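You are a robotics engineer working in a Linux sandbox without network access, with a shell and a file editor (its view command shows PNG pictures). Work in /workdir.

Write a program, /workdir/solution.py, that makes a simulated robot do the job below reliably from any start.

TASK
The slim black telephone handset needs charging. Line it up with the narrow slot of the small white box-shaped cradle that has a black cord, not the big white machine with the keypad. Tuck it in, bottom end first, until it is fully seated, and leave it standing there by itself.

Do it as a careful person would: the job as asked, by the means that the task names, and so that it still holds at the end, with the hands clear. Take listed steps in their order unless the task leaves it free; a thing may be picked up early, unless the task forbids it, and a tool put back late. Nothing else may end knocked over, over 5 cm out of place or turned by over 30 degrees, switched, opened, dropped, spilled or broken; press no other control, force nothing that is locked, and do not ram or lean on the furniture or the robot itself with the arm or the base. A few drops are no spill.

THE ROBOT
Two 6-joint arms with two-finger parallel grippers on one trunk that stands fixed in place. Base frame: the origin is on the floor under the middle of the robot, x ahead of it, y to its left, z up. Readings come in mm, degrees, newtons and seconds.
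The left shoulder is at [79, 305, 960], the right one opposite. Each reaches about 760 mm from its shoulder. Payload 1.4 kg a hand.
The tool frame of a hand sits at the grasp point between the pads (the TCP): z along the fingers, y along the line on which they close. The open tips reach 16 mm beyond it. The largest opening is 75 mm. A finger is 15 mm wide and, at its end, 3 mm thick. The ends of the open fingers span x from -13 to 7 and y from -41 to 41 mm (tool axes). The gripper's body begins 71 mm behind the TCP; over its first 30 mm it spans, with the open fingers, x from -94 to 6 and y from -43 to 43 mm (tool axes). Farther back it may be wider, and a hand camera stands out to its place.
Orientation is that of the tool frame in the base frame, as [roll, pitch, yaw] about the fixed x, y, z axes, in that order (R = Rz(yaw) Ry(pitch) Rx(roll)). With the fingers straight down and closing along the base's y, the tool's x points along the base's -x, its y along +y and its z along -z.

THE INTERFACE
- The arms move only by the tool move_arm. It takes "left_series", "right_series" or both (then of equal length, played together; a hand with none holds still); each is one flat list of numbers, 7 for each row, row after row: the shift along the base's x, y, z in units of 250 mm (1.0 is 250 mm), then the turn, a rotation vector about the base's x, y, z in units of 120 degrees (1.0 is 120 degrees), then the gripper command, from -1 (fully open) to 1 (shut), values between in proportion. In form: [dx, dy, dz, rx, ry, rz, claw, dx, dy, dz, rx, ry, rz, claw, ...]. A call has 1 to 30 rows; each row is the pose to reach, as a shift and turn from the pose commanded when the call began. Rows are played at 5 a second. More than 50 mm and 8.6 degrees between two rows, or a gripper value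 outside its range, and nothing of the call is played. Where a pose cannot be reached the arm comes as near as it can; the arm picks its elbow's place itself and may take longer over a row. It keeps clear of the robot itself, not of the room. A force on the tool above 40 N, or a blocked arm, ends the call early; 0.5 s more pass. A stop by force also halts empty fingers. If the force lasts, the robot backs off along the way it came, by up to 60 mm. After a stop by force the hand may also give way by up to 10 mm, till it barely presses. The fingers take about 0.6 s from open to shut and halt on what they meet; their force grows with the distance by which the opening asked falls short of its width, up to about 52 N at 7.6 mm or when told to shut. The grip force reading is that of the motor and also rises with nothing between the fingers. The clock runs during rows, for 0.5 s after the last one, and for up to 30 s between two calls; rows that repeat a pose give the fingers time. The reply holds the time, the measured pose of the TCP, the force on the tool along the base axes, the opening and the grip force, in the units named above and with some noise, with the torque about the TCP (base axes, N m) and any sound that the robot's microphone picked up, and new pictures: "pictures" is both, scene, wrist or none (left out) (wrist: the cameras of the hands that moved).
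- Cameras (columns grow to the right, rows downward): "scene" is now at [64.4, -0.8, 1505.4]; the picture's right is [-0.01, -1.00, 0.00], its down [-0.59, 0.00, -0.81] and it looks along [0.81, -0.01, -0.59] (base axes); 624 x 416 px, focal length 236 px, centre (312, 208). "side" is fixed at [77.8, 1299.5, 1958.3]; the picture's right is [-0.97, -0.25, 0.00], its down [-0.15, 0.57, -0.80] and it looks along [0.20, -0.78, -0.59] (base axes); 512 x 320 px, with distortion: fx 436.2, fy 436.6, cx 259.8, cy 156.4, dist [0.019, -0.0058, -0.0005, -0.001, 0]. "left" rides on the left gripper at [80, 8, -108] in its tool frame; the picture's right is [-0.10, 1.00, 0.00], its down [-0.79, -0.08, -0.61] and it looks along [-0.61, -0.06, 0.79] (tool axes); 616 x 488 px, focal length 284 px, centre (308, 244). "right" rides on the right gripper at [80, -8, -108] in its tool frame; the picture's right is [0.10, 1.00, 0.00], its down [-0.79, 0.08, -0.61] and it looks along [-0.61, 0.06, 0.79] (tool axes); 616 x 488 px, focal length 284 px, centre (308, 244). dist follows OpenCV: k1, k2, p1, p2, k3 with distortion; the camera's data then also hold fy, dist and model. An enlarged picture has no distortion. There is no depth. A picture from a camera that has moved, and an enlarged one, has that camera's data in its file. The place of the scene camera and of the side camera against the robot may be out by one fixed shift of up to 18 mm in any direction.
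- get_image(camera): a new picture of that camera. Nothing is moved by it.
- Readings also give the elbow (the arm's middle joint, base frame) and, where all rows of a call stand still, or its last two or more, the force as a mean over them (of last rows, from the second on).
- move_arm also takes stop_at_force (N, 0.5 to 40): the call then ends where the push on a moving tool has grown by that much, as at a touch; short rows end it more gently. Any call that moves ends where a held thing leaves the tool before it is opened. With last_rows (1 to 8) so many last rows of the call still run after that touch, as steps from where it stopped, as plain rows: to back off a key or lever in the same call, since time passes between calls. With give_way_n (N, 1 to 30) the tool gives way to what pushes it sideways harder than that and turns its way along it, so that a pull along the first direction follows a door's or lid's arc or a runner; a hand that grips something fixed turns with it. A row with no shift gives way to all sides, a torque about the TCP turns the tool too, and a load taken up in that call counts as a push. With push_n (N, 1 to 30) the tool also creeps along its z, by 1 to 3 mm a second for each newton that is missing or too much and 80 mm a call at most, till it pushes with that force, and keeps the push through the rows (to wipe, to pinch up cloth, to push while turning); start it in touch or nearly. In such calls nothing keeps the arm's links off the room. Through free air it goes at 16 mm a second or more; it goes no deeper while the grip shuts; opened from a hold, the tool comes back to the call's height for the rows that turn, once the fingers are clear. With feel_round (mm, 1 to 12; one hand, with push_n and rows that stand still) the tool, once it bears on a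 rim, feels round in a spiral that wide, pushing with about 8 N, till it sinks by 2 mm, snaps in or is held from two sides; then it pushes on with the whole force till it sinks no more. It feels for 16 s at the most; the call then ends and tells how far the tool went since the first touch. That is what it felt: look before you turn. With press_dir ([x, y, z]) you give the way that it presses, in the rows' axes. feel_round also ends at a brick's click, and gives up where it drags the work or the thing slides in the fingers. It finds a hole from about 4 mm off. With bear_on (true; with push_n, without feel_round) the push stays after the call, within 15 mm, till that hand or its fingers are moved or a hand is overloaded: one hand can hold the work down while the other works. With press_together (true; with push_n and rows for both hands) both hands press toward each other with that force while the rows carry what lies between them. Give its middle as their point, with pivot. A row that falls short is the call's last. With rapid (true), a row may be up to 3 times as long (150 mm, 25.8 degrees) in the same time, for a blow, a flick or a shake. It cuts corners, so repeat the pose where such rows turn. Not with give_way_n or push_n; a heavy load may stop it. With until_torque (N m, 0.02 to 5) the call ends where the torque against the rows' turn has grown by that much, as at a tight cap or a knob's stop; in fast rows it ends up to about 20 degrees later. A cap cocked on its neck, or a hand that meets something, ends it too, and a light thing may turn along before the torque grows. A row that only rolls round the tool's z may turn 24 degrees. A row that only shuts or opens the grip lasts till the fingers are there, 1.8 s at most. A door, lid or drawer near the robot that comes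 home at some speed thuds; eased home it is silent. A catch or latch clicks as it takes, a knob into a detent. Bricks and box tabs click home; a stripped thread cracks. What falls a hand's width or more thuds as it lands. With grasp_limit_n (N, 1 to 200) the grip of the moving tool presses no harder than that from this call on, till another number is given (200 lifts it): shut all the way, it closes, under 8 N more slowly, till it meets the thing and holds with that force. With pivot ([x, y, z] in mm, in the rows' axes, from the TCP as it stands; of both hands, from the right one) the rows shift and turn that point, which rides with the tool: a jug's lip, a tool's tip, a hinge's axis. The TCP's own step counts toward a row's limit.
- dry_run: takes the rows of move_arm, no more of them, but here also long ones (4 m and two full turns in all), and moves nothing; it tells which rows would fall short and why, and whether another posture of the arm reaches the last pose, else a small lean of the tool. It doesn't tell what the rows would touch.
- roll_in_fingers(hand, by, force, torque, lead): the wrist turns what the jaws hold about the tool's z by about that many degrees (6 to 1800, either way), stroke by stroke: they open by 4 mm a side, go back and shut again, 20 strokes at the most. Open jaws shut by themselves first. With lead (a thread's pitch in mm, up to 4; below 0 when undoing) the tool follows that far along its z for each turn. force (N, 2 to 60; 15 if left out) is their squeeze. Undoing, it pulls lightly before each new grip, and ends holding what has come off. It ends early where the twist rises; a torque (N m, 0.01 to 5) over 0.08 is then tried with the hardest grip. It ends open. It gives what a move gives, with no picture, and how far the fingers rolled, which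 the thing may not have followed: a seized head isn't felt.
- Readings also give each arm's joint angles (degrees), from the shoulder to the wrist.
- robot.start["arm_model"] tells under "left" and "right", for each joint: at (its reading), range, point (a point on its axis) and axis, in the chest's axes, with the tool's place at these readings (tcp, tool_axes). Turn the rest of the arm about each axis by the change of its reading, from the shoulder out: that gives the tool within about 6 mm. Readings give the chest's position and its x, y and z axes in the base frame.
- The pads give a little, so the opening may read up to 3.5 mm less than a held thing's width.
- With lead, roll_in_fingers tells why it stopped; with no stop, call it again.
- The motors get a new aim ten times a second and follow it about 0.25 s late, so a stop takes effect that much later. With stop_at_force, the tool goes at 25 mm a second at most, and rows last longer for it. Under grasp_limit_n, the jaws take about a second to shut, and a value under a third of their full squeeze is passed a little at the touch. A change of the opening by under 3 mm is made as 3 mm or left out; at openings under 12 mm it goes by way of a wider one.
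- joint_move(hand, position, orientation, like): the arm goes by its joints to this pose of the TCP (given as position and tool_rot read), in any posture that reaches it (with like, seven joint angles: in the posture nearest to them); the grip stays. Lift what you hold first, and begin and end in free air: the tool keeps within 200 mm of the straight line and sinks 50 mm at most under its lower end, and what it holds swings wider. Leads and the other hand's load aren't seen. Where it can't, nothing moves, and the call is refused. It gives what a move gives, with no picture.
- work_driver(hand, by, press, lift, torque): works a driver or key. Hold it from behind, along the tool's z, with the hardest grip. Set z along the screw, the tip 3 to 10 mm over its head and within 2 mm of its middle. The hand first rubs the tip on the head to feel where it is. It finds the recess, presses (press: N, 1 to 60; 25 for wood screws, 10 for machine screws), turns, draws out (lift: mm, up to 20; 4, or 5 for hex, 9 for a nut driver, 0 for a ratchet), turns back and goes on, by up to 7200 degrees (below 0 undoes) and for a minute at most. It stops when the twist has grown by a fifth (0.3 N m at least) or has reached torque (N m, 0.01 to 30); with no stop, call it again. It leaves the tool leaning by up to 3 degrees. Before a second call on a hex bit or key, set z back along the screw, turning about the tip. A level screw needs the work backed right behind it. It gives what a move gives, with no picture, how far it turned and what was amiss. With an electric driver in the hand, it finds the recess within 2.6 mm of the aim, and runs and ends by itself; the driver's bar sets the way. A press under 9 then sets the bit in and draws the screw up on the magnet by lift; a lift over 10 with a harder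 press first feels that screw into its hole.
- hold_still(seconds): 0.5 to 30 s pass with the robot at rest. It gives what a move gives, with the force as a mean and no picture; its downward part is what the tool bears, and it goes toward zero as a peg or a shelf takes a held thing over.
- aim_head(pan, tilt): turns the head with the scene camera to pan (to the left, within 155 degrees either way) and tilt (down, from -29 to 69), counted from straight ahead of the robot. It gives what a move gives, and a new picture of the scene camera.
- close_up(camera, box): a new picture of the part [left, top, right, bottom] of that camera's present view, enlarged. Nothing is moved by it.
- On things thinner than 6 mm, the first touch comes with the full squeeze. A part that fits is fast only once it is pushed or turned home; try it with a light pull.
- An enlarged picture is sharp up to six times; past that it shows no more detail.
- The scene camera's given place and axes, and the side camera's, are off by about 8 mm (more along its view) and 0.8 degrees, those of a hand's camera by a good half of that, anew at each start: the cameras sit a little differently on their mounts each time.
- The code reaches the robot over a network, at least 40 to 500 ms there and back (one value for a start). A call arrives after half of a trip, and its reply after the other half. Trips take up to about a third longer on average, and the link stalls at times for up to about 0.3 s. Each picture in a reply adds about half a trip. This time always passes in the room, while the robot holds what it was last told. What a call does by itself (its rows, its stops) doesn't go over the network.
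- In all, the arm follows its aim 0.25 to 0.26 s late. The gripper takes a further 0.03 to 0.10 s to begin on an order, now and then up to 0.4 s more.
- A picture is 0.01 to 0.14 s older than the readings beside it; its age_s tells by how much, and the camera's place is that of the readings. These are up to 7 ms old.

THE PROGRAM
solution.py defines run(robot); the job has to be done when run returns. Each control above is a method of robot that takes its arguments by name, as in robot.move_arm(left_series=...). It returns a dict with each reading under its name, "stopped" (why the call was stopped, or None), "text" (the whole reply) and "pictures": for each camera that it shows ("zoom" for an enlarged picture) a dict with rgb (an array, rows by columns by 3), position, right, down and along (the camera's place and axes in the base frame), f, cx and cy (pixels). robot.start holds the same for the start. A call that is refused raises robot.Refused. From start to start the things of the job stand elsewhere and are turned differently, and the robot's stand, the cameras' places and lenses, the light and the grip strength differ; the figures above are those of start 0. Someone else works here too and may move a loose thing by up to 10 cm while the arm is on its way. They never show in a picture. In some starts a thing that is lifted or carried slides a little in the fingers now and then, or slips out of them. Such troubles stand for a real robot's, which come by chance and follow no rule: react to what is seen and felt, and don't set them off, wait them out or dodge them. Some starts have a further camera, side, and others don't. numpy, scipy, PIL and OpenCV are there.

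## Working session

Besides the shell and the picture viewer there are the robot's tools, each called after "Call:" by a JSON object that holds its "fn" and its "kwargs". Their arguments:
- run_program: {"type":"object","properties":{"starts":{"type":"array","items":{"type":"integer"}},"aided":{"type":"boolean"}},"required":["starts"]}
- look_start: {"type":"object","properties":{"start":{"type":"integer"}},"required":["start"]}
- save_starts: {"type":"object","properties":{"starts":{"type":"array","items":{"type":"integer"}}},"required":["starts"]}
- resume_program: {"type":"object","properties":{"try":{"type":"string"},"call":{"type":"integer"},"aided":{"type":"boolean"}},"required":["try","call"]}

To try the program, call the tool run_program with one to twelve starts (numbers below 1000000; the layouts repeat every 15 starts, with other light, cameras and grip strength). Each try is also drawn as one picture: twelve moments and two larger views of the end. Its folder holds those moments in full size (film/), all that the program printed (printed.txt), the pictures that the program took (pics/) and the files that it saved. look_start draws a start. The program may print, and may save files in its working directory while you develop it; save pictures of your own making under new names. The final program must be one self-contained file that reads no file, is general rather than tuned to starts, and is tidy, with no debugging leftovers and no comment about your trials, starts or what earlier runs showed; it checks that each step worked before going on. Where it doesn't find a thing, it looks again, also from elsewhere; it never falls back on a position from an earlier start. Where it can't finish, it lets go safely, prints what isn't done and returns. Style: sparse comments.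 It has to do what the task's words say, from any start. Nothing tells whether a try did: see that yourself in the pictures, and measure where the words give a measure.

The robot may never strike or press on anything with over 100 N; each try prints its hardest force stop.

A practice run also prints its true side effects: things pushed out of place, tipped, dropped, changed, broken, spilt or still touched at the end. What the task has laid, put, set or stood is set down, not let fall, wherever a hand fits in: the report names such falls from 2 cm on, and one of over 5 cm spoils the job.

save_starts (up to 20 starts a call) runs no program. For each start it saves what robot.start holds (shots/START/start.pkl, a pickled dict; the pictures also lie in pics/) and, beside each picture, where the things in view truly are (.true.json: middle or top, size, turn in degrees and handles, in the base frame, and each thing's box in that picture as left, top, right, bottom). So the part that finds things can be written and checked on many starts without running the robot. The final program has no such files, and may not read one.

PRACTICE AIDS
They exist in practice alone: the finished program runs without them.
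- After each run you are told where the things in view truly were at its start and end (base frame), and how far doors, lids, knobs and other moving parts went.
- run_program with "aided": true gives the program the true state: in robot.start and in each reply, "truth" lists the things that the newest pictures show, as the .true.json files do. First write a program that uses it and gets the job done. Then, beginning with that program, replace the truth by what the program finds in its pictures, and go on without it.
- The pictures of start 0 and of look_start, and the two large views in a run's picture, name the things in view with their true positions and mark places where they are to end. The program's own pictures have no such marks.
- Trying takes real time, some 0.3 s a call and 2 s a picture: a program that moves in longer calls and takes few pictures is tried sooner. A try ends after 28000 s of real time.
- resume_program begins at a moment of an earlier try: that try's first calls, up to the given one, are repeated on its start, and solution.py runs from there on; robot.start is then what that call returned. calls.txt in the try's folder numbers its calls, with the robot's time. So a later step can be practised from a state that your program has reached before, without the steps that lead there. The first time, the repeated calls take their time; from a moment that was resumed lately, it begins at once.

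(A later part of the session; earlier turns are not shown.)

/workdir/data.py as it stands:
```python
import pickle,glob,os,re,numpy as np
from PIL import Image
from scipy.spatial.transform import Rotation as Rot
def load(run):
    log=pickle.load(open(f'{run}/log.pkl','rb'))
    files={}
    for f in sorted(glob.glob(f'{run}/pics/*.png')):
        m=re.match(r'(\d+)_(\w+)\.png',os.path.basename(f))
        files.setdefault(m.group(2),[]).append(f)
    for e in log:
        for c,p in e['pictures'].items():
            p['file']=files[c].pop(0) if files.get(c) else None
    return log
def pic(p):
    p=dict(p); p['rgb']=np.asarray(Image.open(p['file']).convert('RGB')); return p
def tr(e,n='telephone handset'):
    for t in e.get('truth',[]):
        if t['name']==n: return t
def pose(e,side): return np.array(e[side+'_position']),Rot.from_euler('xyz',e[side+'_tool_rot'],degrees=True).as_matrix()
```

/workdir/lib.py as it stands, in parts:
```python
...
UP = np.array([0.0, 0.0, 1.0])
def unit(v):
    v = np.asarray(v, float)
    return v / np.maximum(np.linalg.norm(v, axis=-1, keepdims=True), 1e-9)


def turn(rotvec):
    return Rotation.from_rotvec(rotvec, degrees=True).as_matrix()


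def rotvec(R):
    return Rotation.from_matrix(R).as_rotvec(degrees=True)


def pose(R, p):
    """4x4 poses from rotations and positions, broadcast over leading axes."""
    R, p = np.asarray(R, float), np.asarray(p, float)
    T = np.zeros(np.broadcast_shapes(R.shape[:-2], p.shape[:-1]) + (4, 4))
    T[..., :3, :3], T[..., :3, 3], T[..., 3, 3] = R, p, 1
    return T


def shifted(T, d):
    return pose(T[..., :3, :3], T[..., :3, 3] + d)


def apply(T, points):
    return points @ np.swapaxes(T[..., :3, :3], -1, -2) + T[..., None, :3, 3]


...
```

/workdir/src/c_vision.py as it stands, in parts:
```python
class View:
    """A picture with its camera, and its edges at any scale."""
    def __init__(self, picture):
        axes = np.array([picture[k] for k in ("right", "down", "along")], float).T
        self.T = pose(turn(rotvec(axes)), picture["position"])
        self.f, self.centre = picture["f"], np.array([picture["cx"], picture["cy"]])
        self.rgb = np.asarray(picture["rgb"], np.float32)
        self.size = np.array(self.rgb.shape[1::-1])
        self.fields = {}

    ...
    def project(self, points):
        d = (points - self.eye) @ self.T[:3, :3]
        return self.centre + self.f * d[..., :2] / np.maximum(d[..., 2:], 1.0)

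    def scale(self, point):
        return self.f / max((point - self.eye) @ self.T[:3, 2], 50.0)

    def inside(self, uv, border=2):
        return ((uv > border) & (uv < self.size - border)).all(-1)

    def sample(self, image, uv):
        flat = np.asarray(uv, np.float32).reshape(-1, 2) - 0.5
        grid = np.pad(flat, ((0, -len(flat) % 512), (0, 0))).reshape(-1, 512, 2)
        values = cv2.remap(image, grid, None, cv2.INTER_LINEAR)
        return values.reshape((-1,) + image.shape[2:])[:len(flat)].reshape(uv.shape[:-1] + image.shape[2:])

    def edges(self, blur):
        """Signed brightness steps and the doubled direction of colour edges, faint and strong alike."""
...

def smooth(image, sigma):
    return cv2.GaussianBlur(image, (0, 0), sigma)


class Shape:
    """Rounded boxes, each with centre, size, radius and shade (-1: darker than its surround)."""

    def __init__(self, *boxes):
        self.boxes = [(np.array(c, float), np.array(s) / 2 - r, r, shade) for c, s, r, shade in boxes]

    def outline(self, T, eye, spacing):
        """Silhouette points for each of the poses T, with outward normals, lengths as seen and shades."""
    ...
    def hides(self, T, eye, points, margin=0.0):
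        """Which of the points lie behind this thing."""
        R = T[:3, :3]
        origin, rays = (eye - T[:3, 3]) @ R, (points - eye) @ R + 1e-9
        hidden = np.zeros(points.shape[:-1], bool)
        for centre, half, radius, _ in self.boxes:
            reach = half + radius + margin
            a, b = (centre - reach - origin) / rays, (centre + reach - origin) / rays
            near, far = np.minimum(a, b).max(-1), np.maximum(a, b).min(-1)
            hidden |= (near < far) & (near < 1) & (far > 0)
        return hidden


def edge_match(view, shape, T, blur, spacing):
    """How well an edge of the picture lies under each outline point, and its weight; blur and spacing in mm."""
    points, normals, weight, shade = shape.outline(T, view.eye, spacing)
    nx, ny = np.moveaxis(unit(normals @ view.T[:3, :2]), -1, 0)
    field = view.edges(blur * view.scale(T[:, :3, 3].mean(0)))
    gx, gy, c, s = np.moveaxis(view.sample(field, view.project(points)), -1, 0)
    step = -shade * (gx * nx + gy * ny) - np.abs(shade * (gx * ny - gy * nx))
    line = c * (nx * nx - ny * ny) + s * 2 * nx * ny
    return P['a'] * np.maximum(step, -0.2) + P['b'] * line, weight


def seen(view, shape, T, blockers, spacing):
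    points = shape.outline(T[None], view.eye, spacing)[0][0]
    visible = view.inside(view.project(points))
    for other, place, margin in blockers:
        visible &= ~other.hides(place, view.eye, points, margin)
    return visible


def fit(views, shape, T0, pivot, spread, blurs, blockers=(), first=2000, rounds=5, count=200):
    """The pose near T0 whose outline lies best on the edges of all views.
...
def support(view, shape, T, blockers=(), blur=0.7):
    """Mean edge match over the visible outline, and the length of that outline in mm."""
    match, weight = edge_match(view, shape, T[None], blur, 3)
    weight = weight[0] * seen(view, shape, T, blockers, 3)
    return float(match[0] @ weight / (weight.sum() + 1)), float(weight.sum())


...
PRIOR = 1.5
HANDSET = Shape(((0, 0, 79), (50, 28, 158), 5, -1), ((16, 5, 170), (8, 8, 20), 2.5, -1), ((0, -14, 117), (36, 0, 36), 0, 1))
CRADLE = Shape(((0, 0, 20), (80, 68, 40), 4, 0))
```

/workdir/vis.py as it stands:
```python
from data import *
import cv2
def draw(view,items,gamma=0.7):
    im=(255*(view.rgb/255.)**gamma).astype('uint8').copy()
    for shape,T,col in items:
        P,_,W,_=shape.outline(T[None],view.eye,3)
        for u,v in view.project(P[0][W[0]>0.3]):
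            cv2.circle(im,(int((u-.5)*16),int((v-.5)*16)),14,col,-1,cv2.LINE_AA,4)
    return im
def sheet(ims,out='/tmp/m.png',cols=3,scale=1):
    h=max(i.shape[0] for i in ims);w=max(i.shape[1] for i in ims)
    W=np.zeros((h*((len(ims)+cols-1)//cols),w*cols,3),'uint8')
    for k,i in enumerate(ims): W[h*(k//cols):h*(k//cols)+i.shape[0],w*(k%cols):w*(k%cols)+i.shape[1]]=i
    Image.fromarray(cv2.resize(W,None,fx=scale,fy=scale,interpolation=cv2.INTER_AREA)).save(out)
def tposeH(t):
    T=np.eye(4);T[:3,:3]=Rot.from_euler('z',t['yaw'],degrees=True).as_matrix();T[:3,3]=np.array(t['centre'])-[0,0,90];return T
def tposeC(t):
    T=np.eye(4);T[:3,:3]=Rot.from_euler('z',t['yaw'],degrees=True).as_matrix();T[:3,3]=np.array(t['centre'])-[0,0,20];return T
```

View /tmp/m.png

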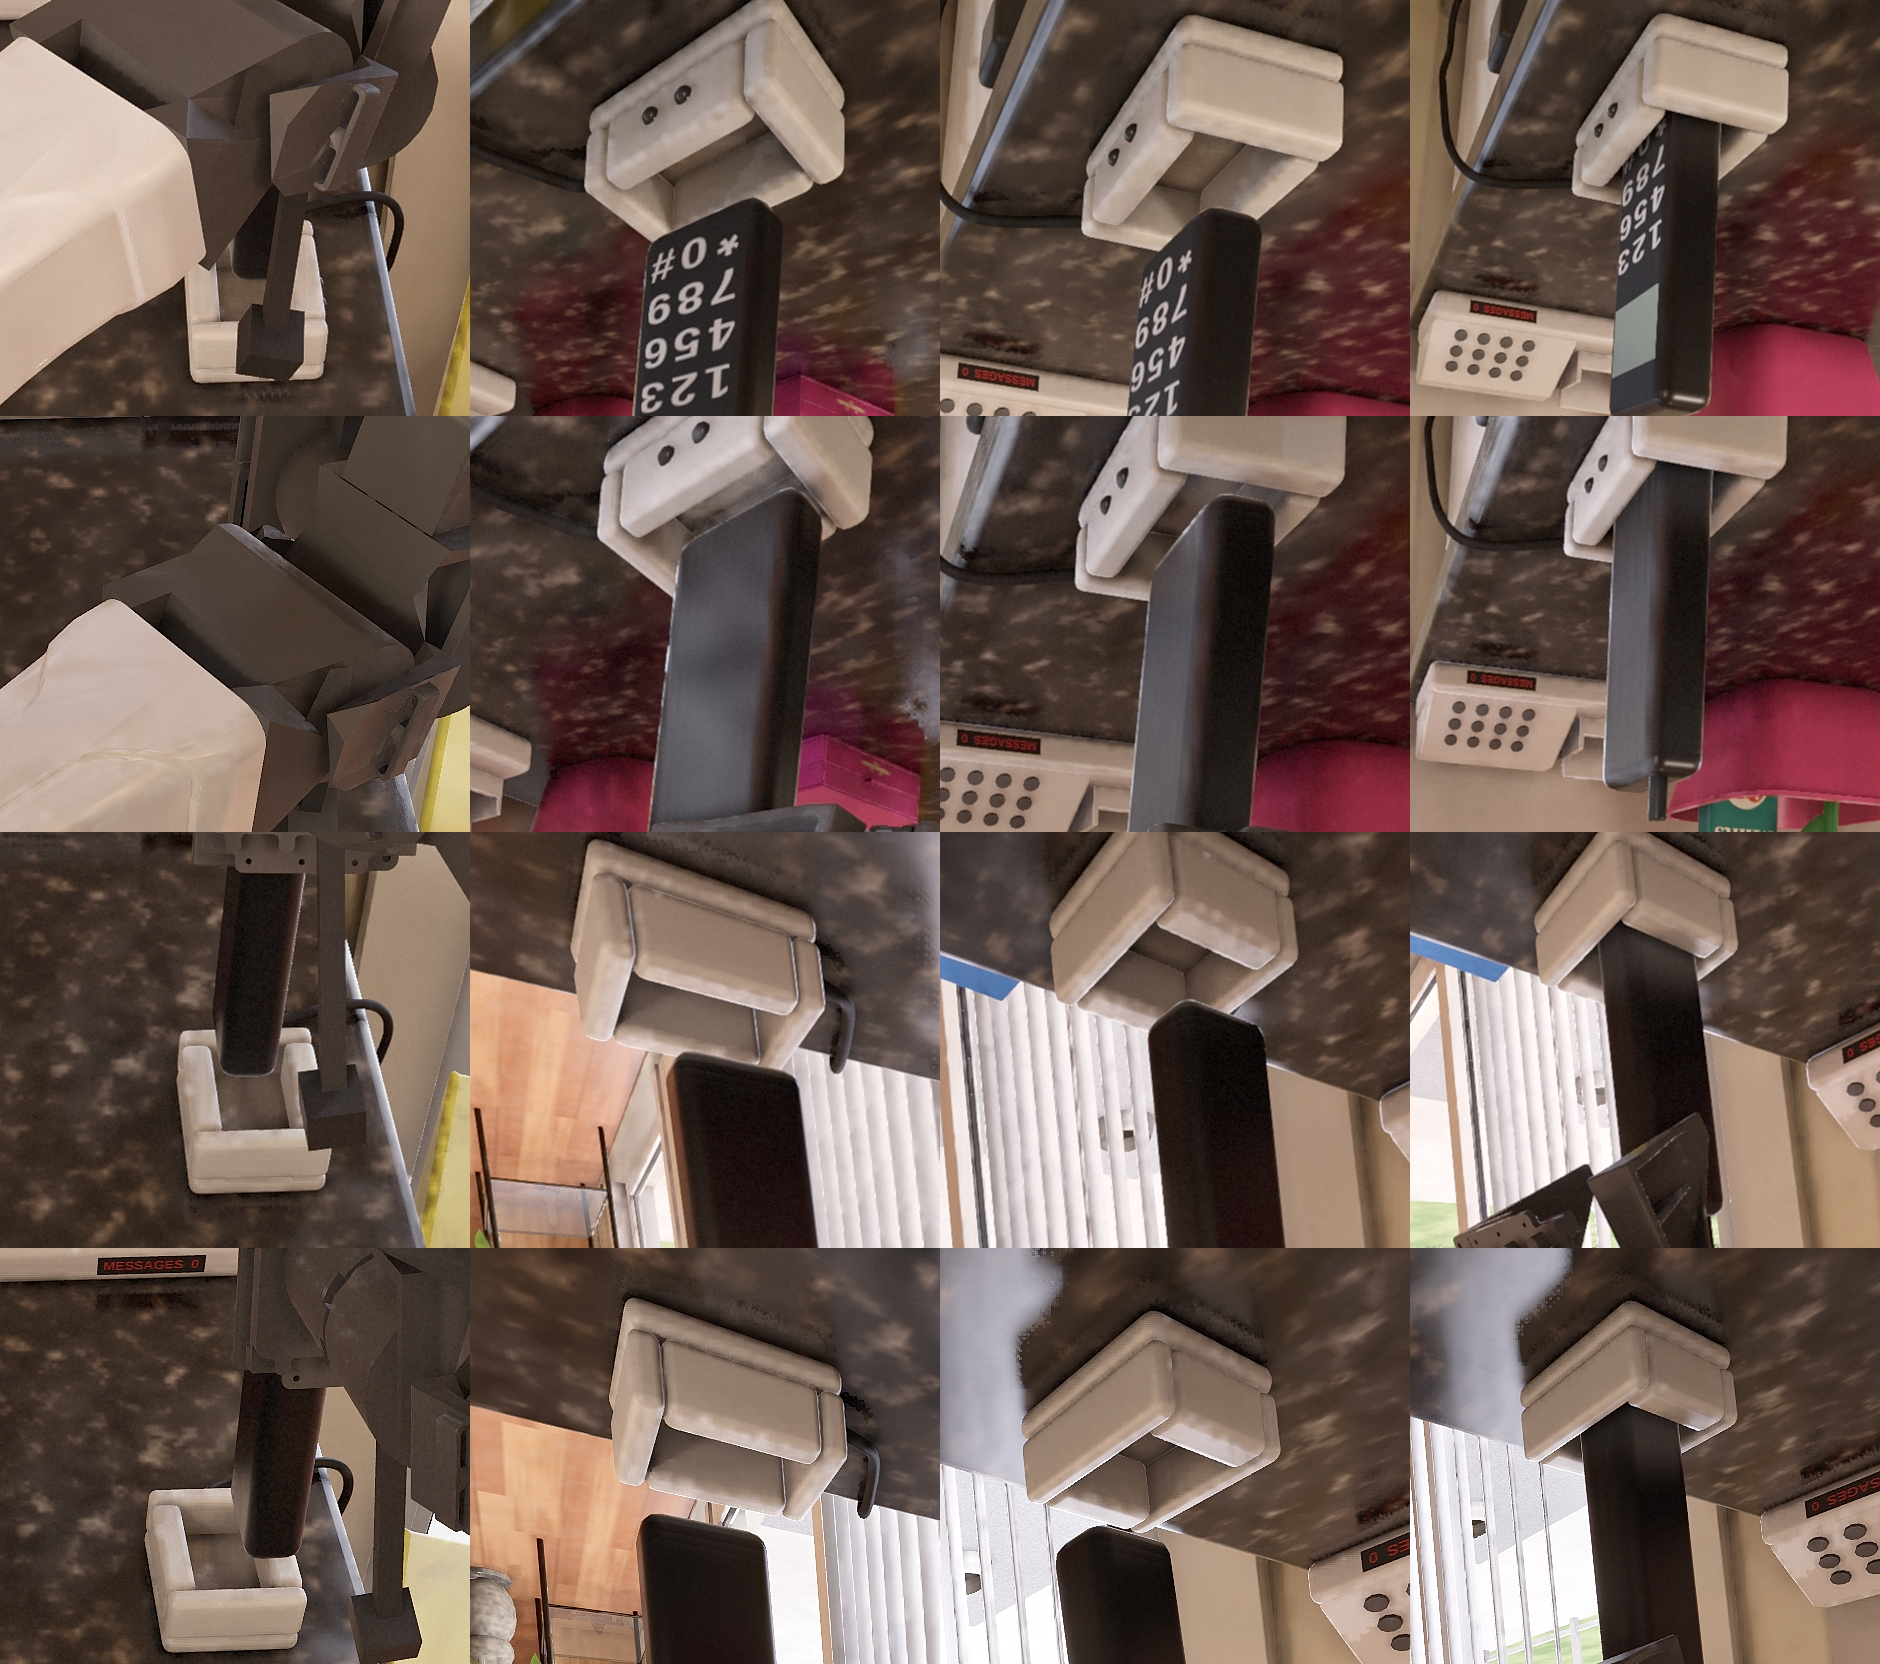

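```bash
cd /workdir && python3 - <<'E'
s=open('src/c_vision.py').read()
s=s.replace("""    for other, place, margin in blockers:
""","""    for other, place, margin in [(shape, T, -0.3 * shape.boxes[0][2] - 0.5), *blockers]:
""")
s=s.replace("""            reach = half + radius + margin
""","""            reach = half + radius + margin
            if reach.min() <= 0:
                continue
""")
open('src/c_vision.py','w').write(s)
E
cat src/a_geom.py src/b_kin.py src/c_vision.py > lib.py
cat > t6.py <<'E'
from vis import *
import lib,time
from lib import *
def mkC(p):
    L,W,H,r,fl,tx,ty=p
    return Shape(((0,0,fl/2),(L,W,fl),r,0),*[((s*(L-tx)/2,0,(H+fl)/2),(tx,W,H-fl),r,0) for s in (1,-1)],*[((0,s*(W-ty)/2,(H+fl)/2),(L-2*tx,ty,H-fl),r,0) for s in (1,-1)])
V=[]
for run in sorted(glob.glob('runs/006_start*')):
    L=load(run)
    C=tposeC(tr(L[4],'phone cradle'))
    if run.endswith('t9'): continue
    for i in (22,24):
        v=View(pic(L[i]['pictures']['zoom'])); H=tposeH(tr(L[i]))
        Cf=fit([v],CRADLE,C,v.eye,[4,4,4,3,3,3],(6,3,1.5,.8),first=4000)
        Cf=fit([v],CRADLE,Cf,Cf[:3,3],[4,4,4,2,2,2],(1.5,.8,.4))
        D=Cf@np.linalg.inv(C)
        V.append([v,Cf,[(HANDSET,D@H,5)],C,run,i])
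        print(run[-3:],i,np.round(support(v,CRADLE,Cf,V[-1][2]),2),round(np.linalg.norm(Cf[:3,3]-v.eye)-np.linalg.norm(C[:3,3]-v.eye),1),rotvec(D[:3,:3]).round(1))
p=np.array([80,68,40,4,11,11,15.])
S=mkC(p)
for v in V: v[1]=fit([v[0]],S,v[1],v[1][:3,3],[3,3,3,1,1,1],(.8,.4),v[2],first=500)
for v in V: v[0].fields={}
pickle.dump(V,open('/tmp/V.pkl','wb'))
def draw2(v,S,T,b):
    im=(255*(v.rgb/255.)**.7).astype('uint8').copy()
    P,_,W,_=S.outline(T[None],v.eye,3)
    for u,w in v.project(P[0][seen(v,S,T,b,3)]): cv2.circle(im,(int((u-.5)*16),int((w-.5)*16)),14,(0,255,0),-1,cv2.LINE_AA,4)
    return im
sheet([draw2(v[0],S,v[1],v[2])[:300,70:540] for v in V],cols=4)
E
python3 t6.py
```

```text
t10 22 [  0.16 131.98] 4.5 [2.3 5.3 2.8]
t10 24 [  0.94 241.27] -11.2 [-5.9 -3.5  0.1]
t11 22 [  1.06 105.03] -0.4 [0.3 1.3 1.2]
t11 24 [  1.09 113.22] 0.7 [-0.5  1.6  0.9]
t12 22 [  0.95 214.13] 2.0 [-0.   0.8 -1.5]
t12 24 [  0.96 170.51] 4.3 [ 0.7 -0.6  0.2]
t13 22 [  0.96 198.46] 3.9 [-5.3  5.3  2.5]
t13 24 [ 0.2 25.5] -0.3 [-0.   3.   4.4]
t14 22 [  0.97 207.99] 0.9 [-0.7 -2.1  0.4]
t14 24 [  0.98 225.54] -4.8 [-3.3 -1.9  1.1]
rt7 22 [  1.02 220.74] 5.5 [-0.1 -1.2  0.4]
rt7 24 [  0.96 196.67] 2.6 [-0.9 -1.4  1.3]
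rt8 22 [  1.08 198.28] -2.4 [ 1.7 -1.7  0.1]
rt8 24 [  1.09 210.09] -2.2 [ 2.4 -1.5 -0.2]
```

View /tmp/m.png

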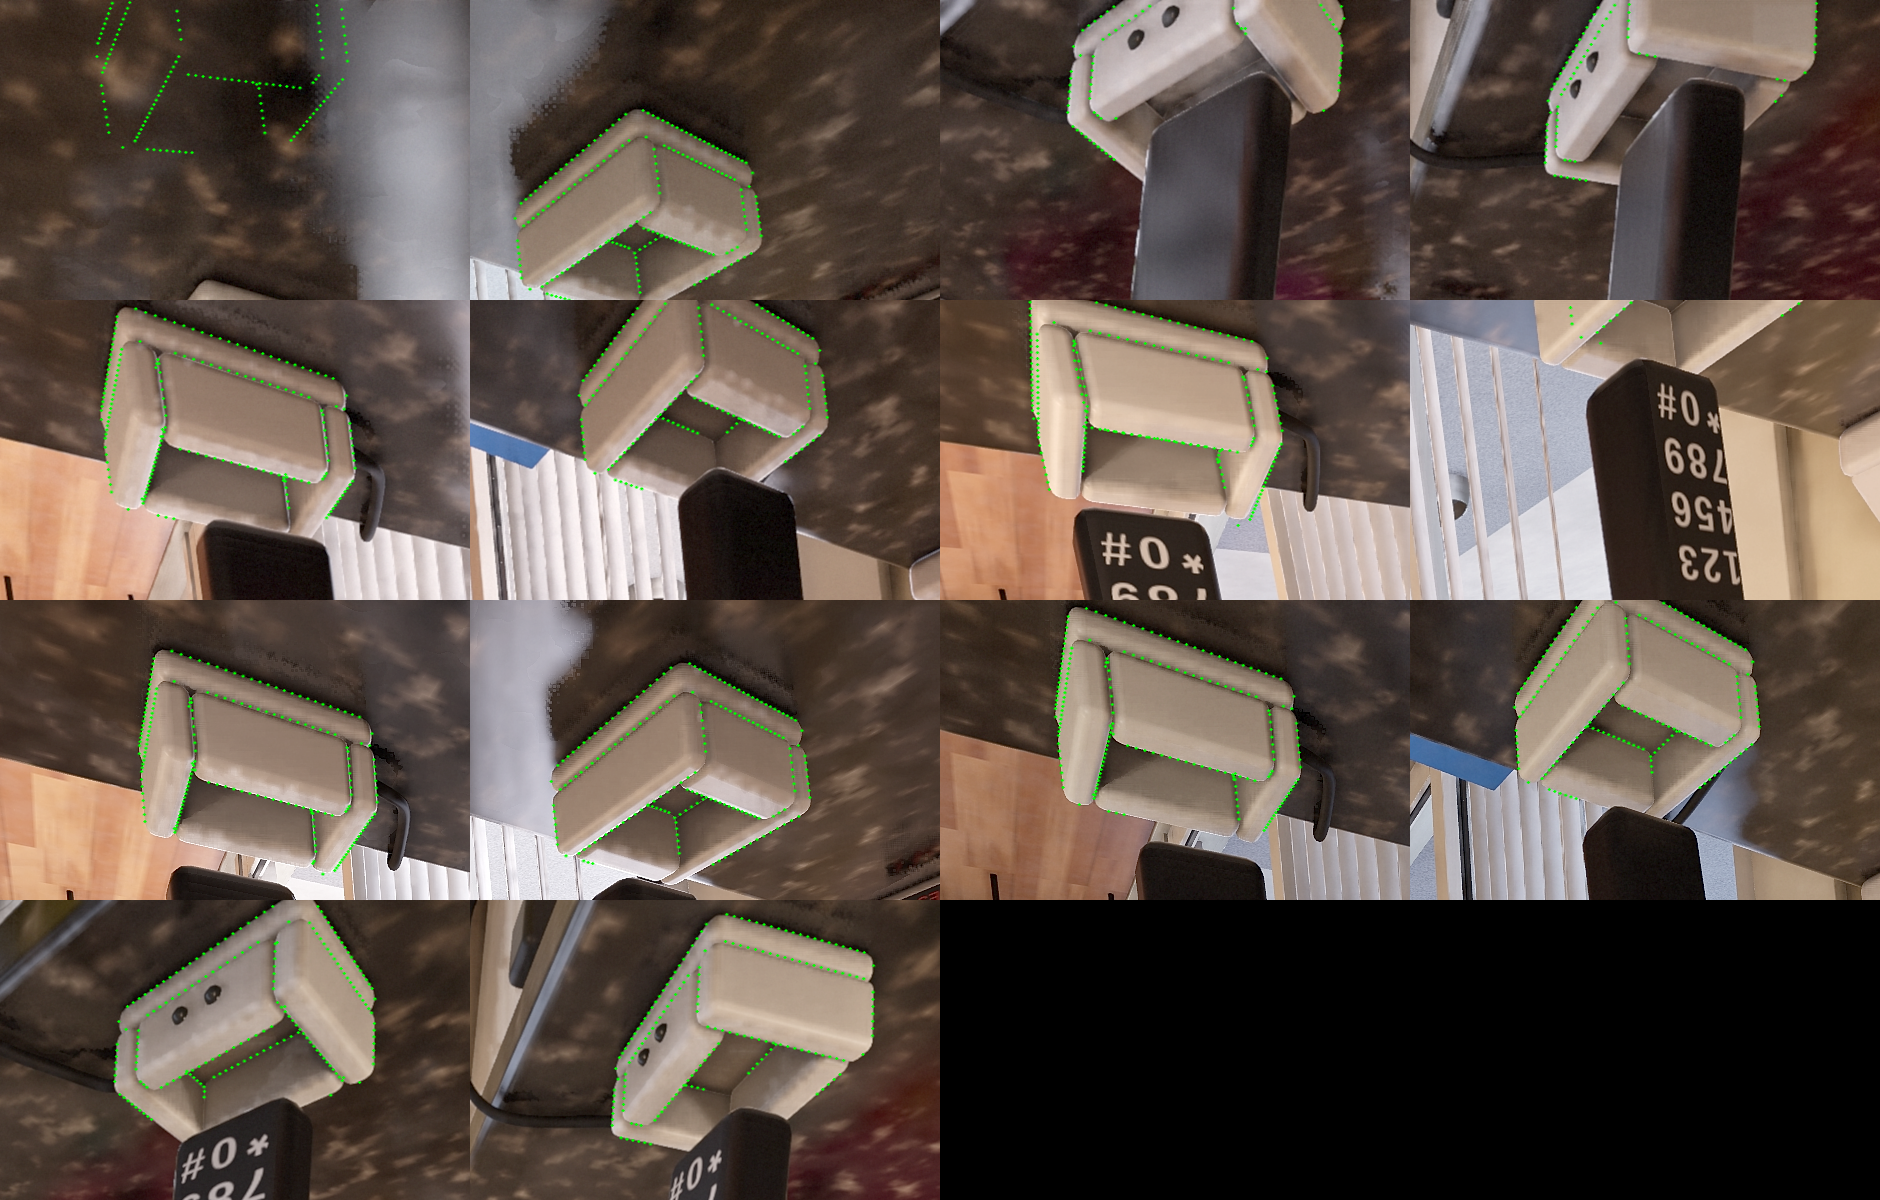

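```bash
cd /workdir && cat > t7.py <<'E'
from vis import *
import lib,time,copy
from lib import *
from data import pose as dpose
CR=Shape(((0,0,5.5),(80,68,11),4,0),*[((s*34.5,0,25.5),(11,68,29),4,0) for s in (1,-1)],*[((0,s*26.5,25.5),(58,15,29),4,0) for s in (1,-1)])
GR=Shape(((-15,0,-27),(45,82,88),0,0),((-44,0,-120),(100,90,100),0,0),((45,0,-108),(90,36,24),0,0))
def mk(W,D,Hb,r):
    return Shape(((0,0,Hb/2),(W,D,Hb),r,-1),((15,4.5,170),(7,7,20),2.5,-1),((0,-D/2,118),(37,0,36),0,1))
if __name__=='__main__':
  G=[]
  for run in sorted(glob.glob('runs/006_start*')):
    L=load(run)
    C=tposeC(tr(L[4],'phone cradle'))
    if run.endswith('t9'): continue
    side=list(L[19]['pictures'])[0]; p,R=dpose(L[23],side); Tt=lib.pose(R,p)
    H=tposeH(tr(L[24])); vs=[]
    for i in (20,22,24):
        v=View(pic(L[i]['pictures']['zoom']))
        Cf=fit([v],CRADLE,C,v.eye,[6,6,6,3,3,3] if i>20 else [10,10,10,.5,.5,.5],(6,3,1.5),first=4000)
        D=Cf@np.linalg.inv(C); b=[(HANDSET,D@H,5),(GR,D@Tt,3)]
        Cf=fit([v],CR,Cf,Cf[:3,3],[4,4,4,2,2,2] if i>20 else [4,4,4,.7,.7,.7],(1.5,.8,.4),b)
        s=support(v,CR,Cf,b)
        print(run[-3:],i,np.round(s,2))
        if s[0]>.5 and s[1]>150:
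            v.T=C@np.linalg.inv(Cf)@v.T; vs.append(v)
    if len(vs)>1:
        b=[(CRADLE,C,1),(GR,Tt,8)]
        Hf=fit(vs,mk(48,26,158,5),H,H[:3,3]+[0,0,90],[4,4,4,3,3,3],(3,1.5,.8,.4),b,first=3000)
        print('   ',tr(L[24]),(apply(Hf,np.array([[0,0,90.]]))[0]-tr(L[24])['centre']).round(1),rotvec(Hf[:3,:3]@H[:3,:3].T).round(1),[np.round(support(v,mk(48,26,158,5),Hf,b),2) for v in vs])
        G.append((vs,Hf,b))
  for W,D in ((50,28),(49,27),(48,26),(47,25),(48,28),(50,26)):
    for r in (4,5,6,7,8):
        S=mk(W,D,158,r)
        print(W,D,r,round(np.mean([support(v,S,T,b,.4)[0] for vs,H,b in G for T in [fit(vs,S,H,H[:3,3]+[0,0,40],[1.5,1.5,1.5,1,1,2],(.8,.4),b,first=200,count=120)] for v in vs]),3),end=' | ')
    print()
E
time python3 t7.py
```

```text
t10 20 [  0.88 425.14]
t10 22 [1.4000e-01 3.3921e+02]
t10 24 [  0.86 528.77]
    {'name': 'telephone handset', 'centre': [606.0, -201.0, 1075.0], 'size': [50.0, 28.0, 180.0], 'yaw': 0.0, 'tilt': 3, 'foot_top_z': [984.0, 1166.0]} [ 0.6 -1.   1.7] [ 4.5  0.6 -0.3] [array([ 1.74, 78.  ]), array([  1.89, 171.95])]
t11 20 [8.0000e-02 1.6637e+02]
t11 22 [  0.97 191.28]
t11 24 [  0.9  207.83]
    {'name': 'telephone handset', 'centre': [542.0, -112.0, 1046.0], 'size': [50.0, 28.0, 180.0], 'yaw': -179.0, 'tilt': 3, 'foot_top_z': [956.0, 1137.0]} [ 0.5 -0.3  3. ] [2.3 0.9 2.6] [array([  1.32, 236.31]), array([  1.3 , 229.78])]
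t12 20 [  0.86 434.27]
t12 22 [  0.88 476.62]
t12 24 [  0.88 438.5 ]
    {'name': 'telephone handset', 'centre': [558.0, -104.0, 1064.0], 'size': [50.0, 28.0, 180.0], 'yaw': -1.0, 'tilt': 1, 'foot_top_z': [974.0, 1155.0]} [-1.4  2.2  2.4] [-0.1  0.1 -2.8] [array([ 1.26, 69.01]), array([  1.52, 242.15]), array([  1.85, 258.59])]
t13 20 [  0.88 400.29]
t13 22 [  0.89 483.39]
t13 24 [ 0.64 47.78]
    {'name': 'telephone handset', 'centre': [536.0, -164.0, 1064.0], 'size': [50.0, 28.0, 180.0], 'yaw': 180.0, 'tilt': 2, 'foot_top_z': [973.0, 1154.0]} [ 2.1 -7.6 -1.2] [0.6 0.  1.9] [array([ 0.57, 45.64]), array([  1.75, 313.37])]
t14 20 [  0.94 458.98]
t14 22 [  0.89 492.41]
t14 24 [  0.89 503.97]
    {'name': 'telephone handset', 'centre': [539.0, -171.0, 1066.0], 'size': [50.0, 28.0, 180.0], 'yaw': 0.0, 'tilt': 2, 'foot_top_z': [976.0, 1157.0]} [-0.6  0.2  1.7] [-2.5 -0.2  0.4] [array([ 0.66, 44.25]), array([  1.54, 214.01]), array([  1.84, 204.53])]
rt7 20 [  0.94 257.39]
rt7 22 [  0.9  496.08]
rt7 24 [  0.91 498.52]
    {'name': 'telephone handset', 'centre': [556.0, -113.0, 1068.0], 'size': [50.0, 28.0, 180.0], 'yaw': 1.0, 'tilt': 4, 'foot_top_z': [977.0, 1159.0]} [-0.1 -0.3  1.6] [-3.4  0.  -1. ] [array([0., 0.]), array([  1.78, 234.31]), array([  1.93, 233.78])]
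rt8 20 [  0.65 404.58]
rt8 22 [  0.91 504.24]
rt8 24 [  0.95 481.85]
    {'name': 'telephone handset', 'centre': [549.0, -63.0, 1065.0], 'size': [50.0, 28.0, 180.0], 'yaw': 0.0, 'tilt': 2, 'foot_top_z': [974.0, 1156.0]} [-1.9 -2.2  2.4] [2.9 0.1 1.1] [array([1.41, 9.  ]), array([  1.43, 308.72]), array([  1.4 , 260.51])]
50 28 4 1.102 | 50 28 5 1.118 | 50 28 6 1.248 | 50 28 7 1.321 | 50 28 8 1.404 | 
49 27 4 1.178 | 49 27 5 1.302 | 49 27 6 1.391 | 49 27 7 1.459 | 49 27 8 1.491 | 
48 26 4 1.351 | 48 26 5 1.459 | 48 26 6 1.505 | 48 26 7 1.381 | 48 26 8 1.325 | 
47 25 4 1.484 | 47 25 5 1.474 | 47 25 6 1.35 | 47 25 7 1.268 | 47 25 8 1.272 | 
48 28 4 1.224 | 48 28 5 1.305 | 48 28 6 1.398 | 48 28 7 1.466 | 48 28 8 1.464 | 
50 26 4 1.143 | 50 26 5 1.275 | 50 26 6 1.366 | 50 26 7 1.427 | 50 26 8 1.34 | 
real	0m56.859s
user	0m55.397s
sys	0m1.121s
```

```bash
cd /workdir && python3 - <<'E'
s=open('src/c_vision.py').read()
a=s.index('def edge_match'); b=s.index('def seen')
s=s[:a]+'''def agreement(view, uv, normals, shade, blur):
    """How well the picture's edges at uv run across the normals."""
    nx, ny = np.moveaxis(unit(normals @ view.T[:3, :2]).astype(np.float32), -1, 0)
    gx, gy, c, s = np.moveaxis(view.sample(view.edges(blur), uv), -1, 0)
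    step = -shade * (gx * nx + gy * ny) - np.abs(shade * (gx * ny - gy * nx))
    return P['a'] * np.maximum(step, -0.2) + P['b'] * (c * (nx * nx - ny * ny) + s * (2 * nx * ny))


def edge_match(view, shape, T, blur, spacing):
    """Agreement and weight of each outline point for the poses T; blur and spacing in mm."""
    points, normals, weight, shade = shape.outline(T, view.eye, spacing)
    return agreement(view, view.project(points), normals, shade, blur * view.scale(T[:, :3, 3].mean(0))), weight


def scan(view, shape, stances, cells, blur, half=30):
    """The best of the stances within each cell of the counter, as (score, pose)."""
    steps = np.arange(-half, half + 1, 2 * blur)
    offsets = np.array(list(itertools.product(steps, steps, [0])))
    for cell in cells:
        T = shifted(stances, cell)
        middle = apply(T, shape.middle[None])[0, 0]
        if not view.inside(view.project(middle), 0):
            continue
        points, normals, weight, shade = shape.outline(T, view.eye, 10)
        uv = view.project(points) + (view.project(middle + offsets) - view.project(middle))[:, None, None]
        score = (agreement(view, uv, normals, shade, blur * view.scale(middle)) * weight).sum(-1) / np.sqrt(weight.sum(-1))
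        i, k = np.unravel_index(np.argmax(score), score.shape)
        yield score[i, k], shifted(T[k], offsets[i])


'''+s[b:]
s=s.replace("""for c, s, r, shade in boxes]
""","""for c, s, r, shade in boxes]
        self.middle = self.boxes[0][0]
""")
a=s.index('HANDSET = ')
s=s[:a]+'''HANDSET = Shape(((0, 0, 80), (48.5, 26.5, 157), 6.5, -1), ((15, 4.5, 170), (7, 7, 20), 2.5, -1),
                ((0, -13.2, 118), (37.5, 0, 36.5), 0, 1))
CRADLE_HULL = Shape(((0, 0, 20), (80, 68, 40), 4, 1))
CRADLE = Shape(((0, 0, 5.5), (80, 68, 11), 4, 0),
               *[((s * 34.5, 0, 25.5), (11, 68, 29), 4, 0) for s in (1, -1)],
               *[((0, s * 26.5, 25.5), (58, 15, 29), 4, 0) for s in (1, -1)])
'''
open('src/c_vision.py','w').write(s)
E
cat src/a_geom.py src/b_kin.py src/c_vision.py > lib.py
cat > t8.py <<'E'
from vis import *
import lib,time
from lib import *
cells=np.array(list(itertools.product(range(360,900,60),range(-390,480,60),[910.])))
def yaws(a): return pose(turn(np.outer(a,UP)),np.zeros(3))
ims=[]
for run in sorted(glob.glob('runs/00[46]_start*')):
    L=load(run)
    vs=[View(pic(L[i]['pictures']['zoom'])) for i in (2,3)]
    out=run[-3:]
    for S,st,Tt in ((HANDSET,yaws(np.arange(0,360,20)),tposeH(tr(L[5]))),(CRADLE_HULL,yaws(np.arange(0,180,15)),tposeC(tr(L[4],'phone cradle')))):
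        t=time.time()
        c=sorted([(s,T,k) for k,v in enumerate(vs) for s,T in scan(v,S,st,cells,2.5)],key=lambda x:-x[0])
        d=[np.linalg.norm(T[:2,3]-Tt[:2,3]) for s,T,k in c]
        it=[i for i,x in enumerate(d) if x<40][0]; fa=[i for i,x in enumerate(d) if x>=40][0]
        out+=f'  rank {it} true {c[it][0]:.1f} false {c[fa][0]:.1f} yaw {rotvec(c[it][1][:3,:3]@Tt[:3,:3].T)[2]:.0f} t {time.time()-t:.1f} |'
        if S is HANDSET: ims.append(draw(vs[c[fa][2]],[(S,c[fa][1],(255,0,0)),(S,c[it][1],(0,255,0))],.6))
    print(out)
sheet(ims[:12],cols=4,scale=.75)
E
python3 t8.py
```

```text
rt0  rank 10 true 16.3 false 23.2 yaw -3 t 2.6 |  rank 0 true 30.2 false 19.1 yaw 0 t 0.7 |
rt1  rank 2 true 13.8 false 16.7 yaw 9 t 1.8 |  rank 0 true 25.9 false 14.5 yaw 180 t 0.7 |
rt2  rank 20 true 16.3 false 23.7 yaw 2 t 1.8 |  rank 0 true 30.5 false 17.5 yaw 0 t 0.6 |
rt3  rank 0 true 21.6 false 20.4 yaw 4 t 1.8 |  rank 0 true 29.6 false 16.0 yaw 0 t 0.6 |
rt5  rank 12 true 14.8 false 20.2 yaw -19 t 1.7 |  rank 0 true 28.7 false 17.1 yaw 0 t 0.6 |
rt6  rank 7 true 19.9 false 24.0 yaw 0 t 1.7 |  rank 0 true 29.7 false 18.7 yaw 0 t 0.6 |
t10  rank 3 true 19.5 false 24.6 yaw -12 t 1.6 |  rank 0 true 24.5 false 17.3 yaw 0 t 0.5 |
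t11  rank 1 true 20.1 false 22.0 yaw 5 t 1.6 |  rank 0 true 28.9 false 17.6 yaw 0 t 0.5 |
t12  rank 6 true 17.3 false 22.8 yaw 2 t 1.6 |  rank 8 true 13.5 false 17.4 yaw 0 t 0.5 |
t13  rank 6 true 18.9 false 23.9 yaw -3 t 1.6 |  rank 0 true 30.9 false 18.6 yaw 0 t 0.5 |
t14  rank 14 true 13.4 false 23.7 yaw -13 t 1.6 |  rank 0 true 27.6 false 18.0 yaw 0 t 0.6 |
rt7  rank 8 true 18.4 false 26.4 yaw 19 t 1.8 |  rank 0 true 32.3 false 16.6 yaw 0 t 0.5 |
rt8  rank 25 true 11.9 false 23.4 yaw -7 t 1.6 |  rank 0 true 26.7 false 16.9 yaw 0 t 0.5 |
rt9  rank 3 true 19.5 false 20.7 yaw 179 t 1.5 |  rank 0 true 25.5 false 17.2 yaw 0 t 0.5 |
```

View /tmp/m.png

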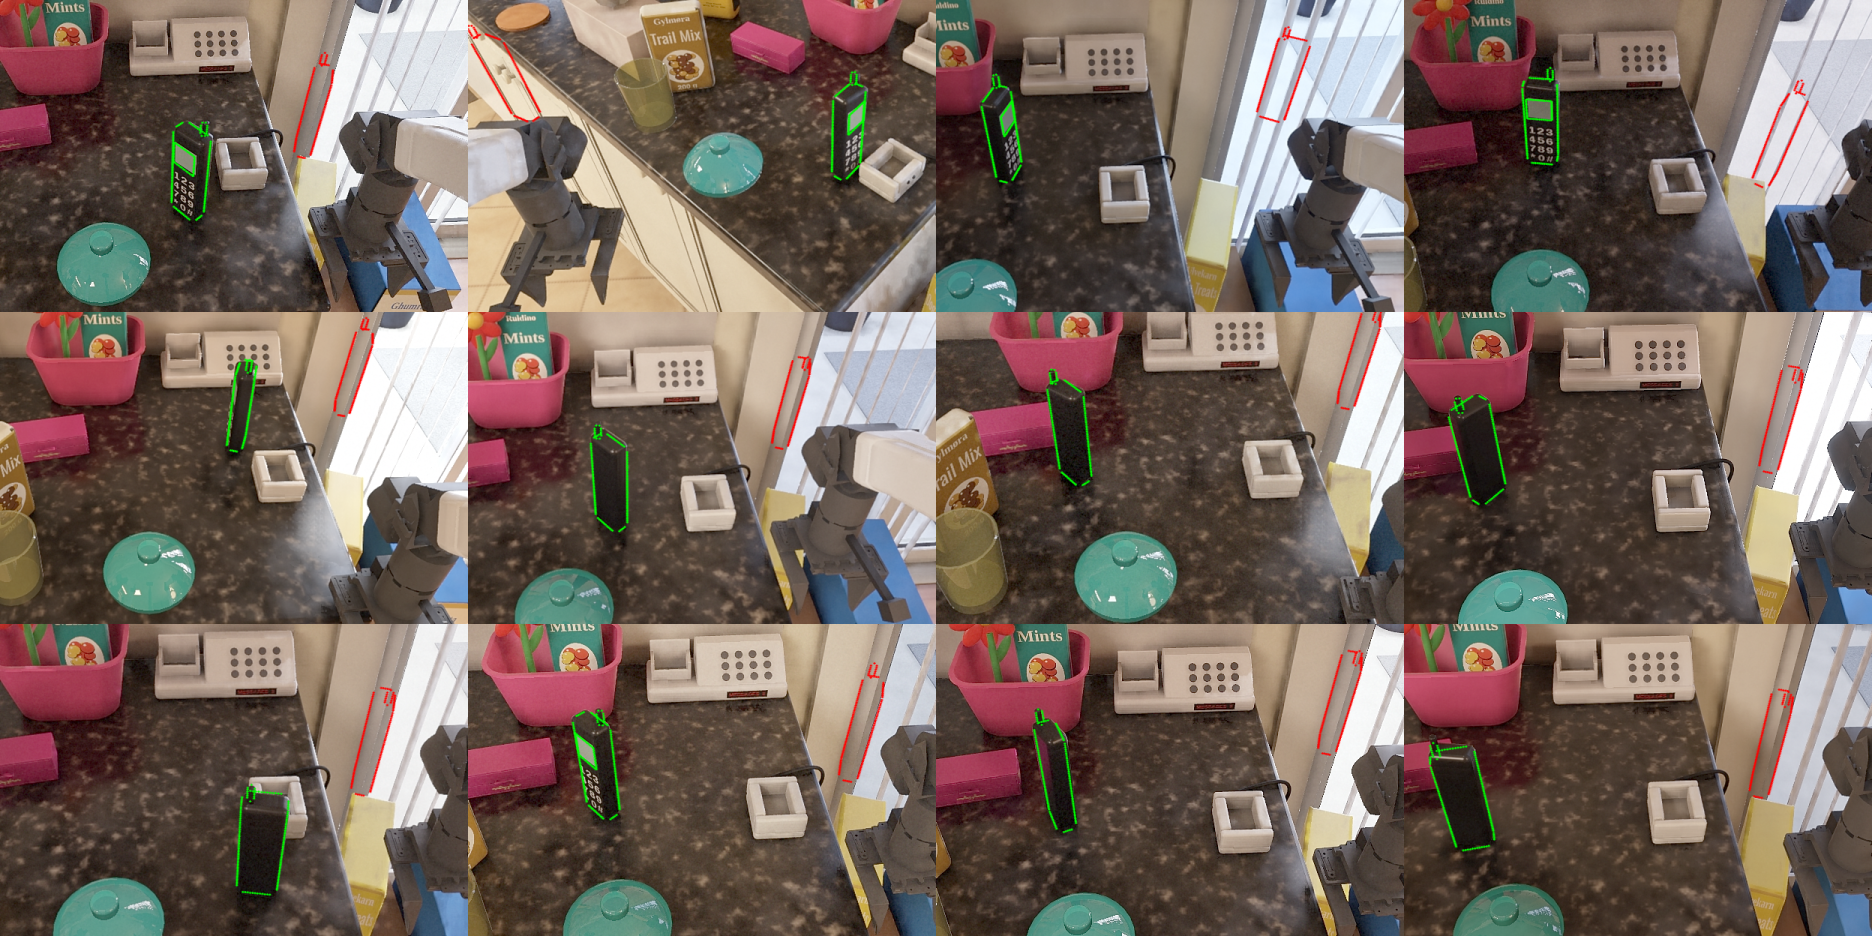

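```bash
cd /workdir && python3 - <<'E'
s=open('src/c_vision.py').read()
s=s.replace('''def smooth(image, sigma):''','''def black(rgb):
    return np.clip((110 - rgb.max(-1)) / 50, 0, 1)


def white(rgb):
    low, high = rgb.min(-1), rgb.max(-1)
    return np.clip((low - 45) / 35, 0, 1) * np.clip((low / (high + 1) - 0.45) / 0.15, 0, 1)


def smooth(image, sigma):''')
s=s.replace('''    def __init__(self, *boxes):
''','''    def __init__(self, *boxes, colour=None):
        self.colour = colour
''')
s=s.replace('''        uv = view.project(points) + (view.project(middle + offsets) - view.project(middle))[:, None, None]
        score = (agreement(view, uv, normals, shade, blur * view.scale(middle)) * weight).sum(-1) / np.sqrt(weight.sum(-1))
''','''        shift = (view.project(middle + offsets) - view.project(middle))[:, None, None]
        match = agreement(view, view.project(points) + shift, normals, shade, blur * view.scale(middle))
        inner = view.sample(colour, view.project(points - 5 * normals)[:, ::2] + shift).mean(-1)
        score = (match * weight).sum(-1) / np.sqrt(weight.sum(-1)) * np.minimum(inner / 0.75, 1) ** 2
''')
s=s.replace('''    for cell in cells:
        T = shifted''','''    colour = shape.colour(view.rgb)
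    for cell in cells:
        T = shifted''')
s=s.replace("(37.5, 0, 36.5), 0, 1))","(37.5, 0, 36.5), 0, 1), colour=black)").replace("(80, 68, 40), 4, 1))","(80, 68, 40), 4, 1), colour=white)")
open('src/c_vision.py','w').write(s)
E
cat src/a_geom.py src/b_kin.py src/c_vision.py > lib.py; python3 t8.py
```

```text
rt0  rank 0 true 16.3 false 12.9 yaw -3 t 2.0 |  rank 0 true 30.2 false 12.9 yaw 0 t 0.8 |
rt1  rank 0 true 12.5 false 12.1 yaw 9 t 2.0 |  rank 0 true 25.9 false 11.9 yaw 180 t 0.8 |
rt2  rank 0 true 15.8 false 13.7 yaw 2 t 2.0 |  rank 0 true 30.5 false 16.5 yaw 0 t 0.8 |
rt3  rank 0 true 21.6 false 14.9 yaw 4 t 2.1 |  rank 1 true 13.2 false 15.1 yaw 0 t 0.8 |
rt5  rank 1 true 14.8 false 15.2 yaw -19 t 2.1 |  rank 0 true 28.7 false 14.0 yaw 0 t 0.9 |
rt6  rank 0 true 19.9 false 15.7 yaw 0 t 2.0 |  rank 0 true 29.7 false 16.5 yaw 0 t 0.8 |
t10  rank 0 true 19.5 false 15.5 yaw -12 t 1.9 |  rank 0 true 24.5 false 14.0 yaw 0 t 0.7 |
t11  rank 0 true 20.1 false 11.3 yaw 5 t 1.9 |  rank 0 true 28.9 false 11.8 yaw 0 t 0.7 |
t12  rank 0 true 17.3 false 11.9 yaw 2 t 1.9 |  rank 23 true 6.2 false 11.1 yaw 0 t 0.7 |
t13  rank 0 true 16.5 false 12.8 yaw -3 t 1.9 |  rank 0 true 30.9 false 14.6 yaw 0 t 0.7 |
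t14  rank 0 true 13.4 false 11.9 yaw -13 t 1.9 |  rank 0 true 27.6 false 15.3 yaw 0 t 0.7 |
rt7  rank 0 true 18.4 false 10.5 yaw 19 t 1.9 |  rank 0 true 32.3 false 13.8 yaw 0 t 0.7 |
rt8  rank 0 true 11.9 false 11.3 yaw -7 t 1.9 |  rank 0 true 26.7 false 16.9 yaw 0 t 0.7 |
rt9  rank 0 true 19.5 false 13.0 yaw 179 t 1.9 |  rank 0 true 25.5 false 16.8 yaw 0 t 0.7 |
```

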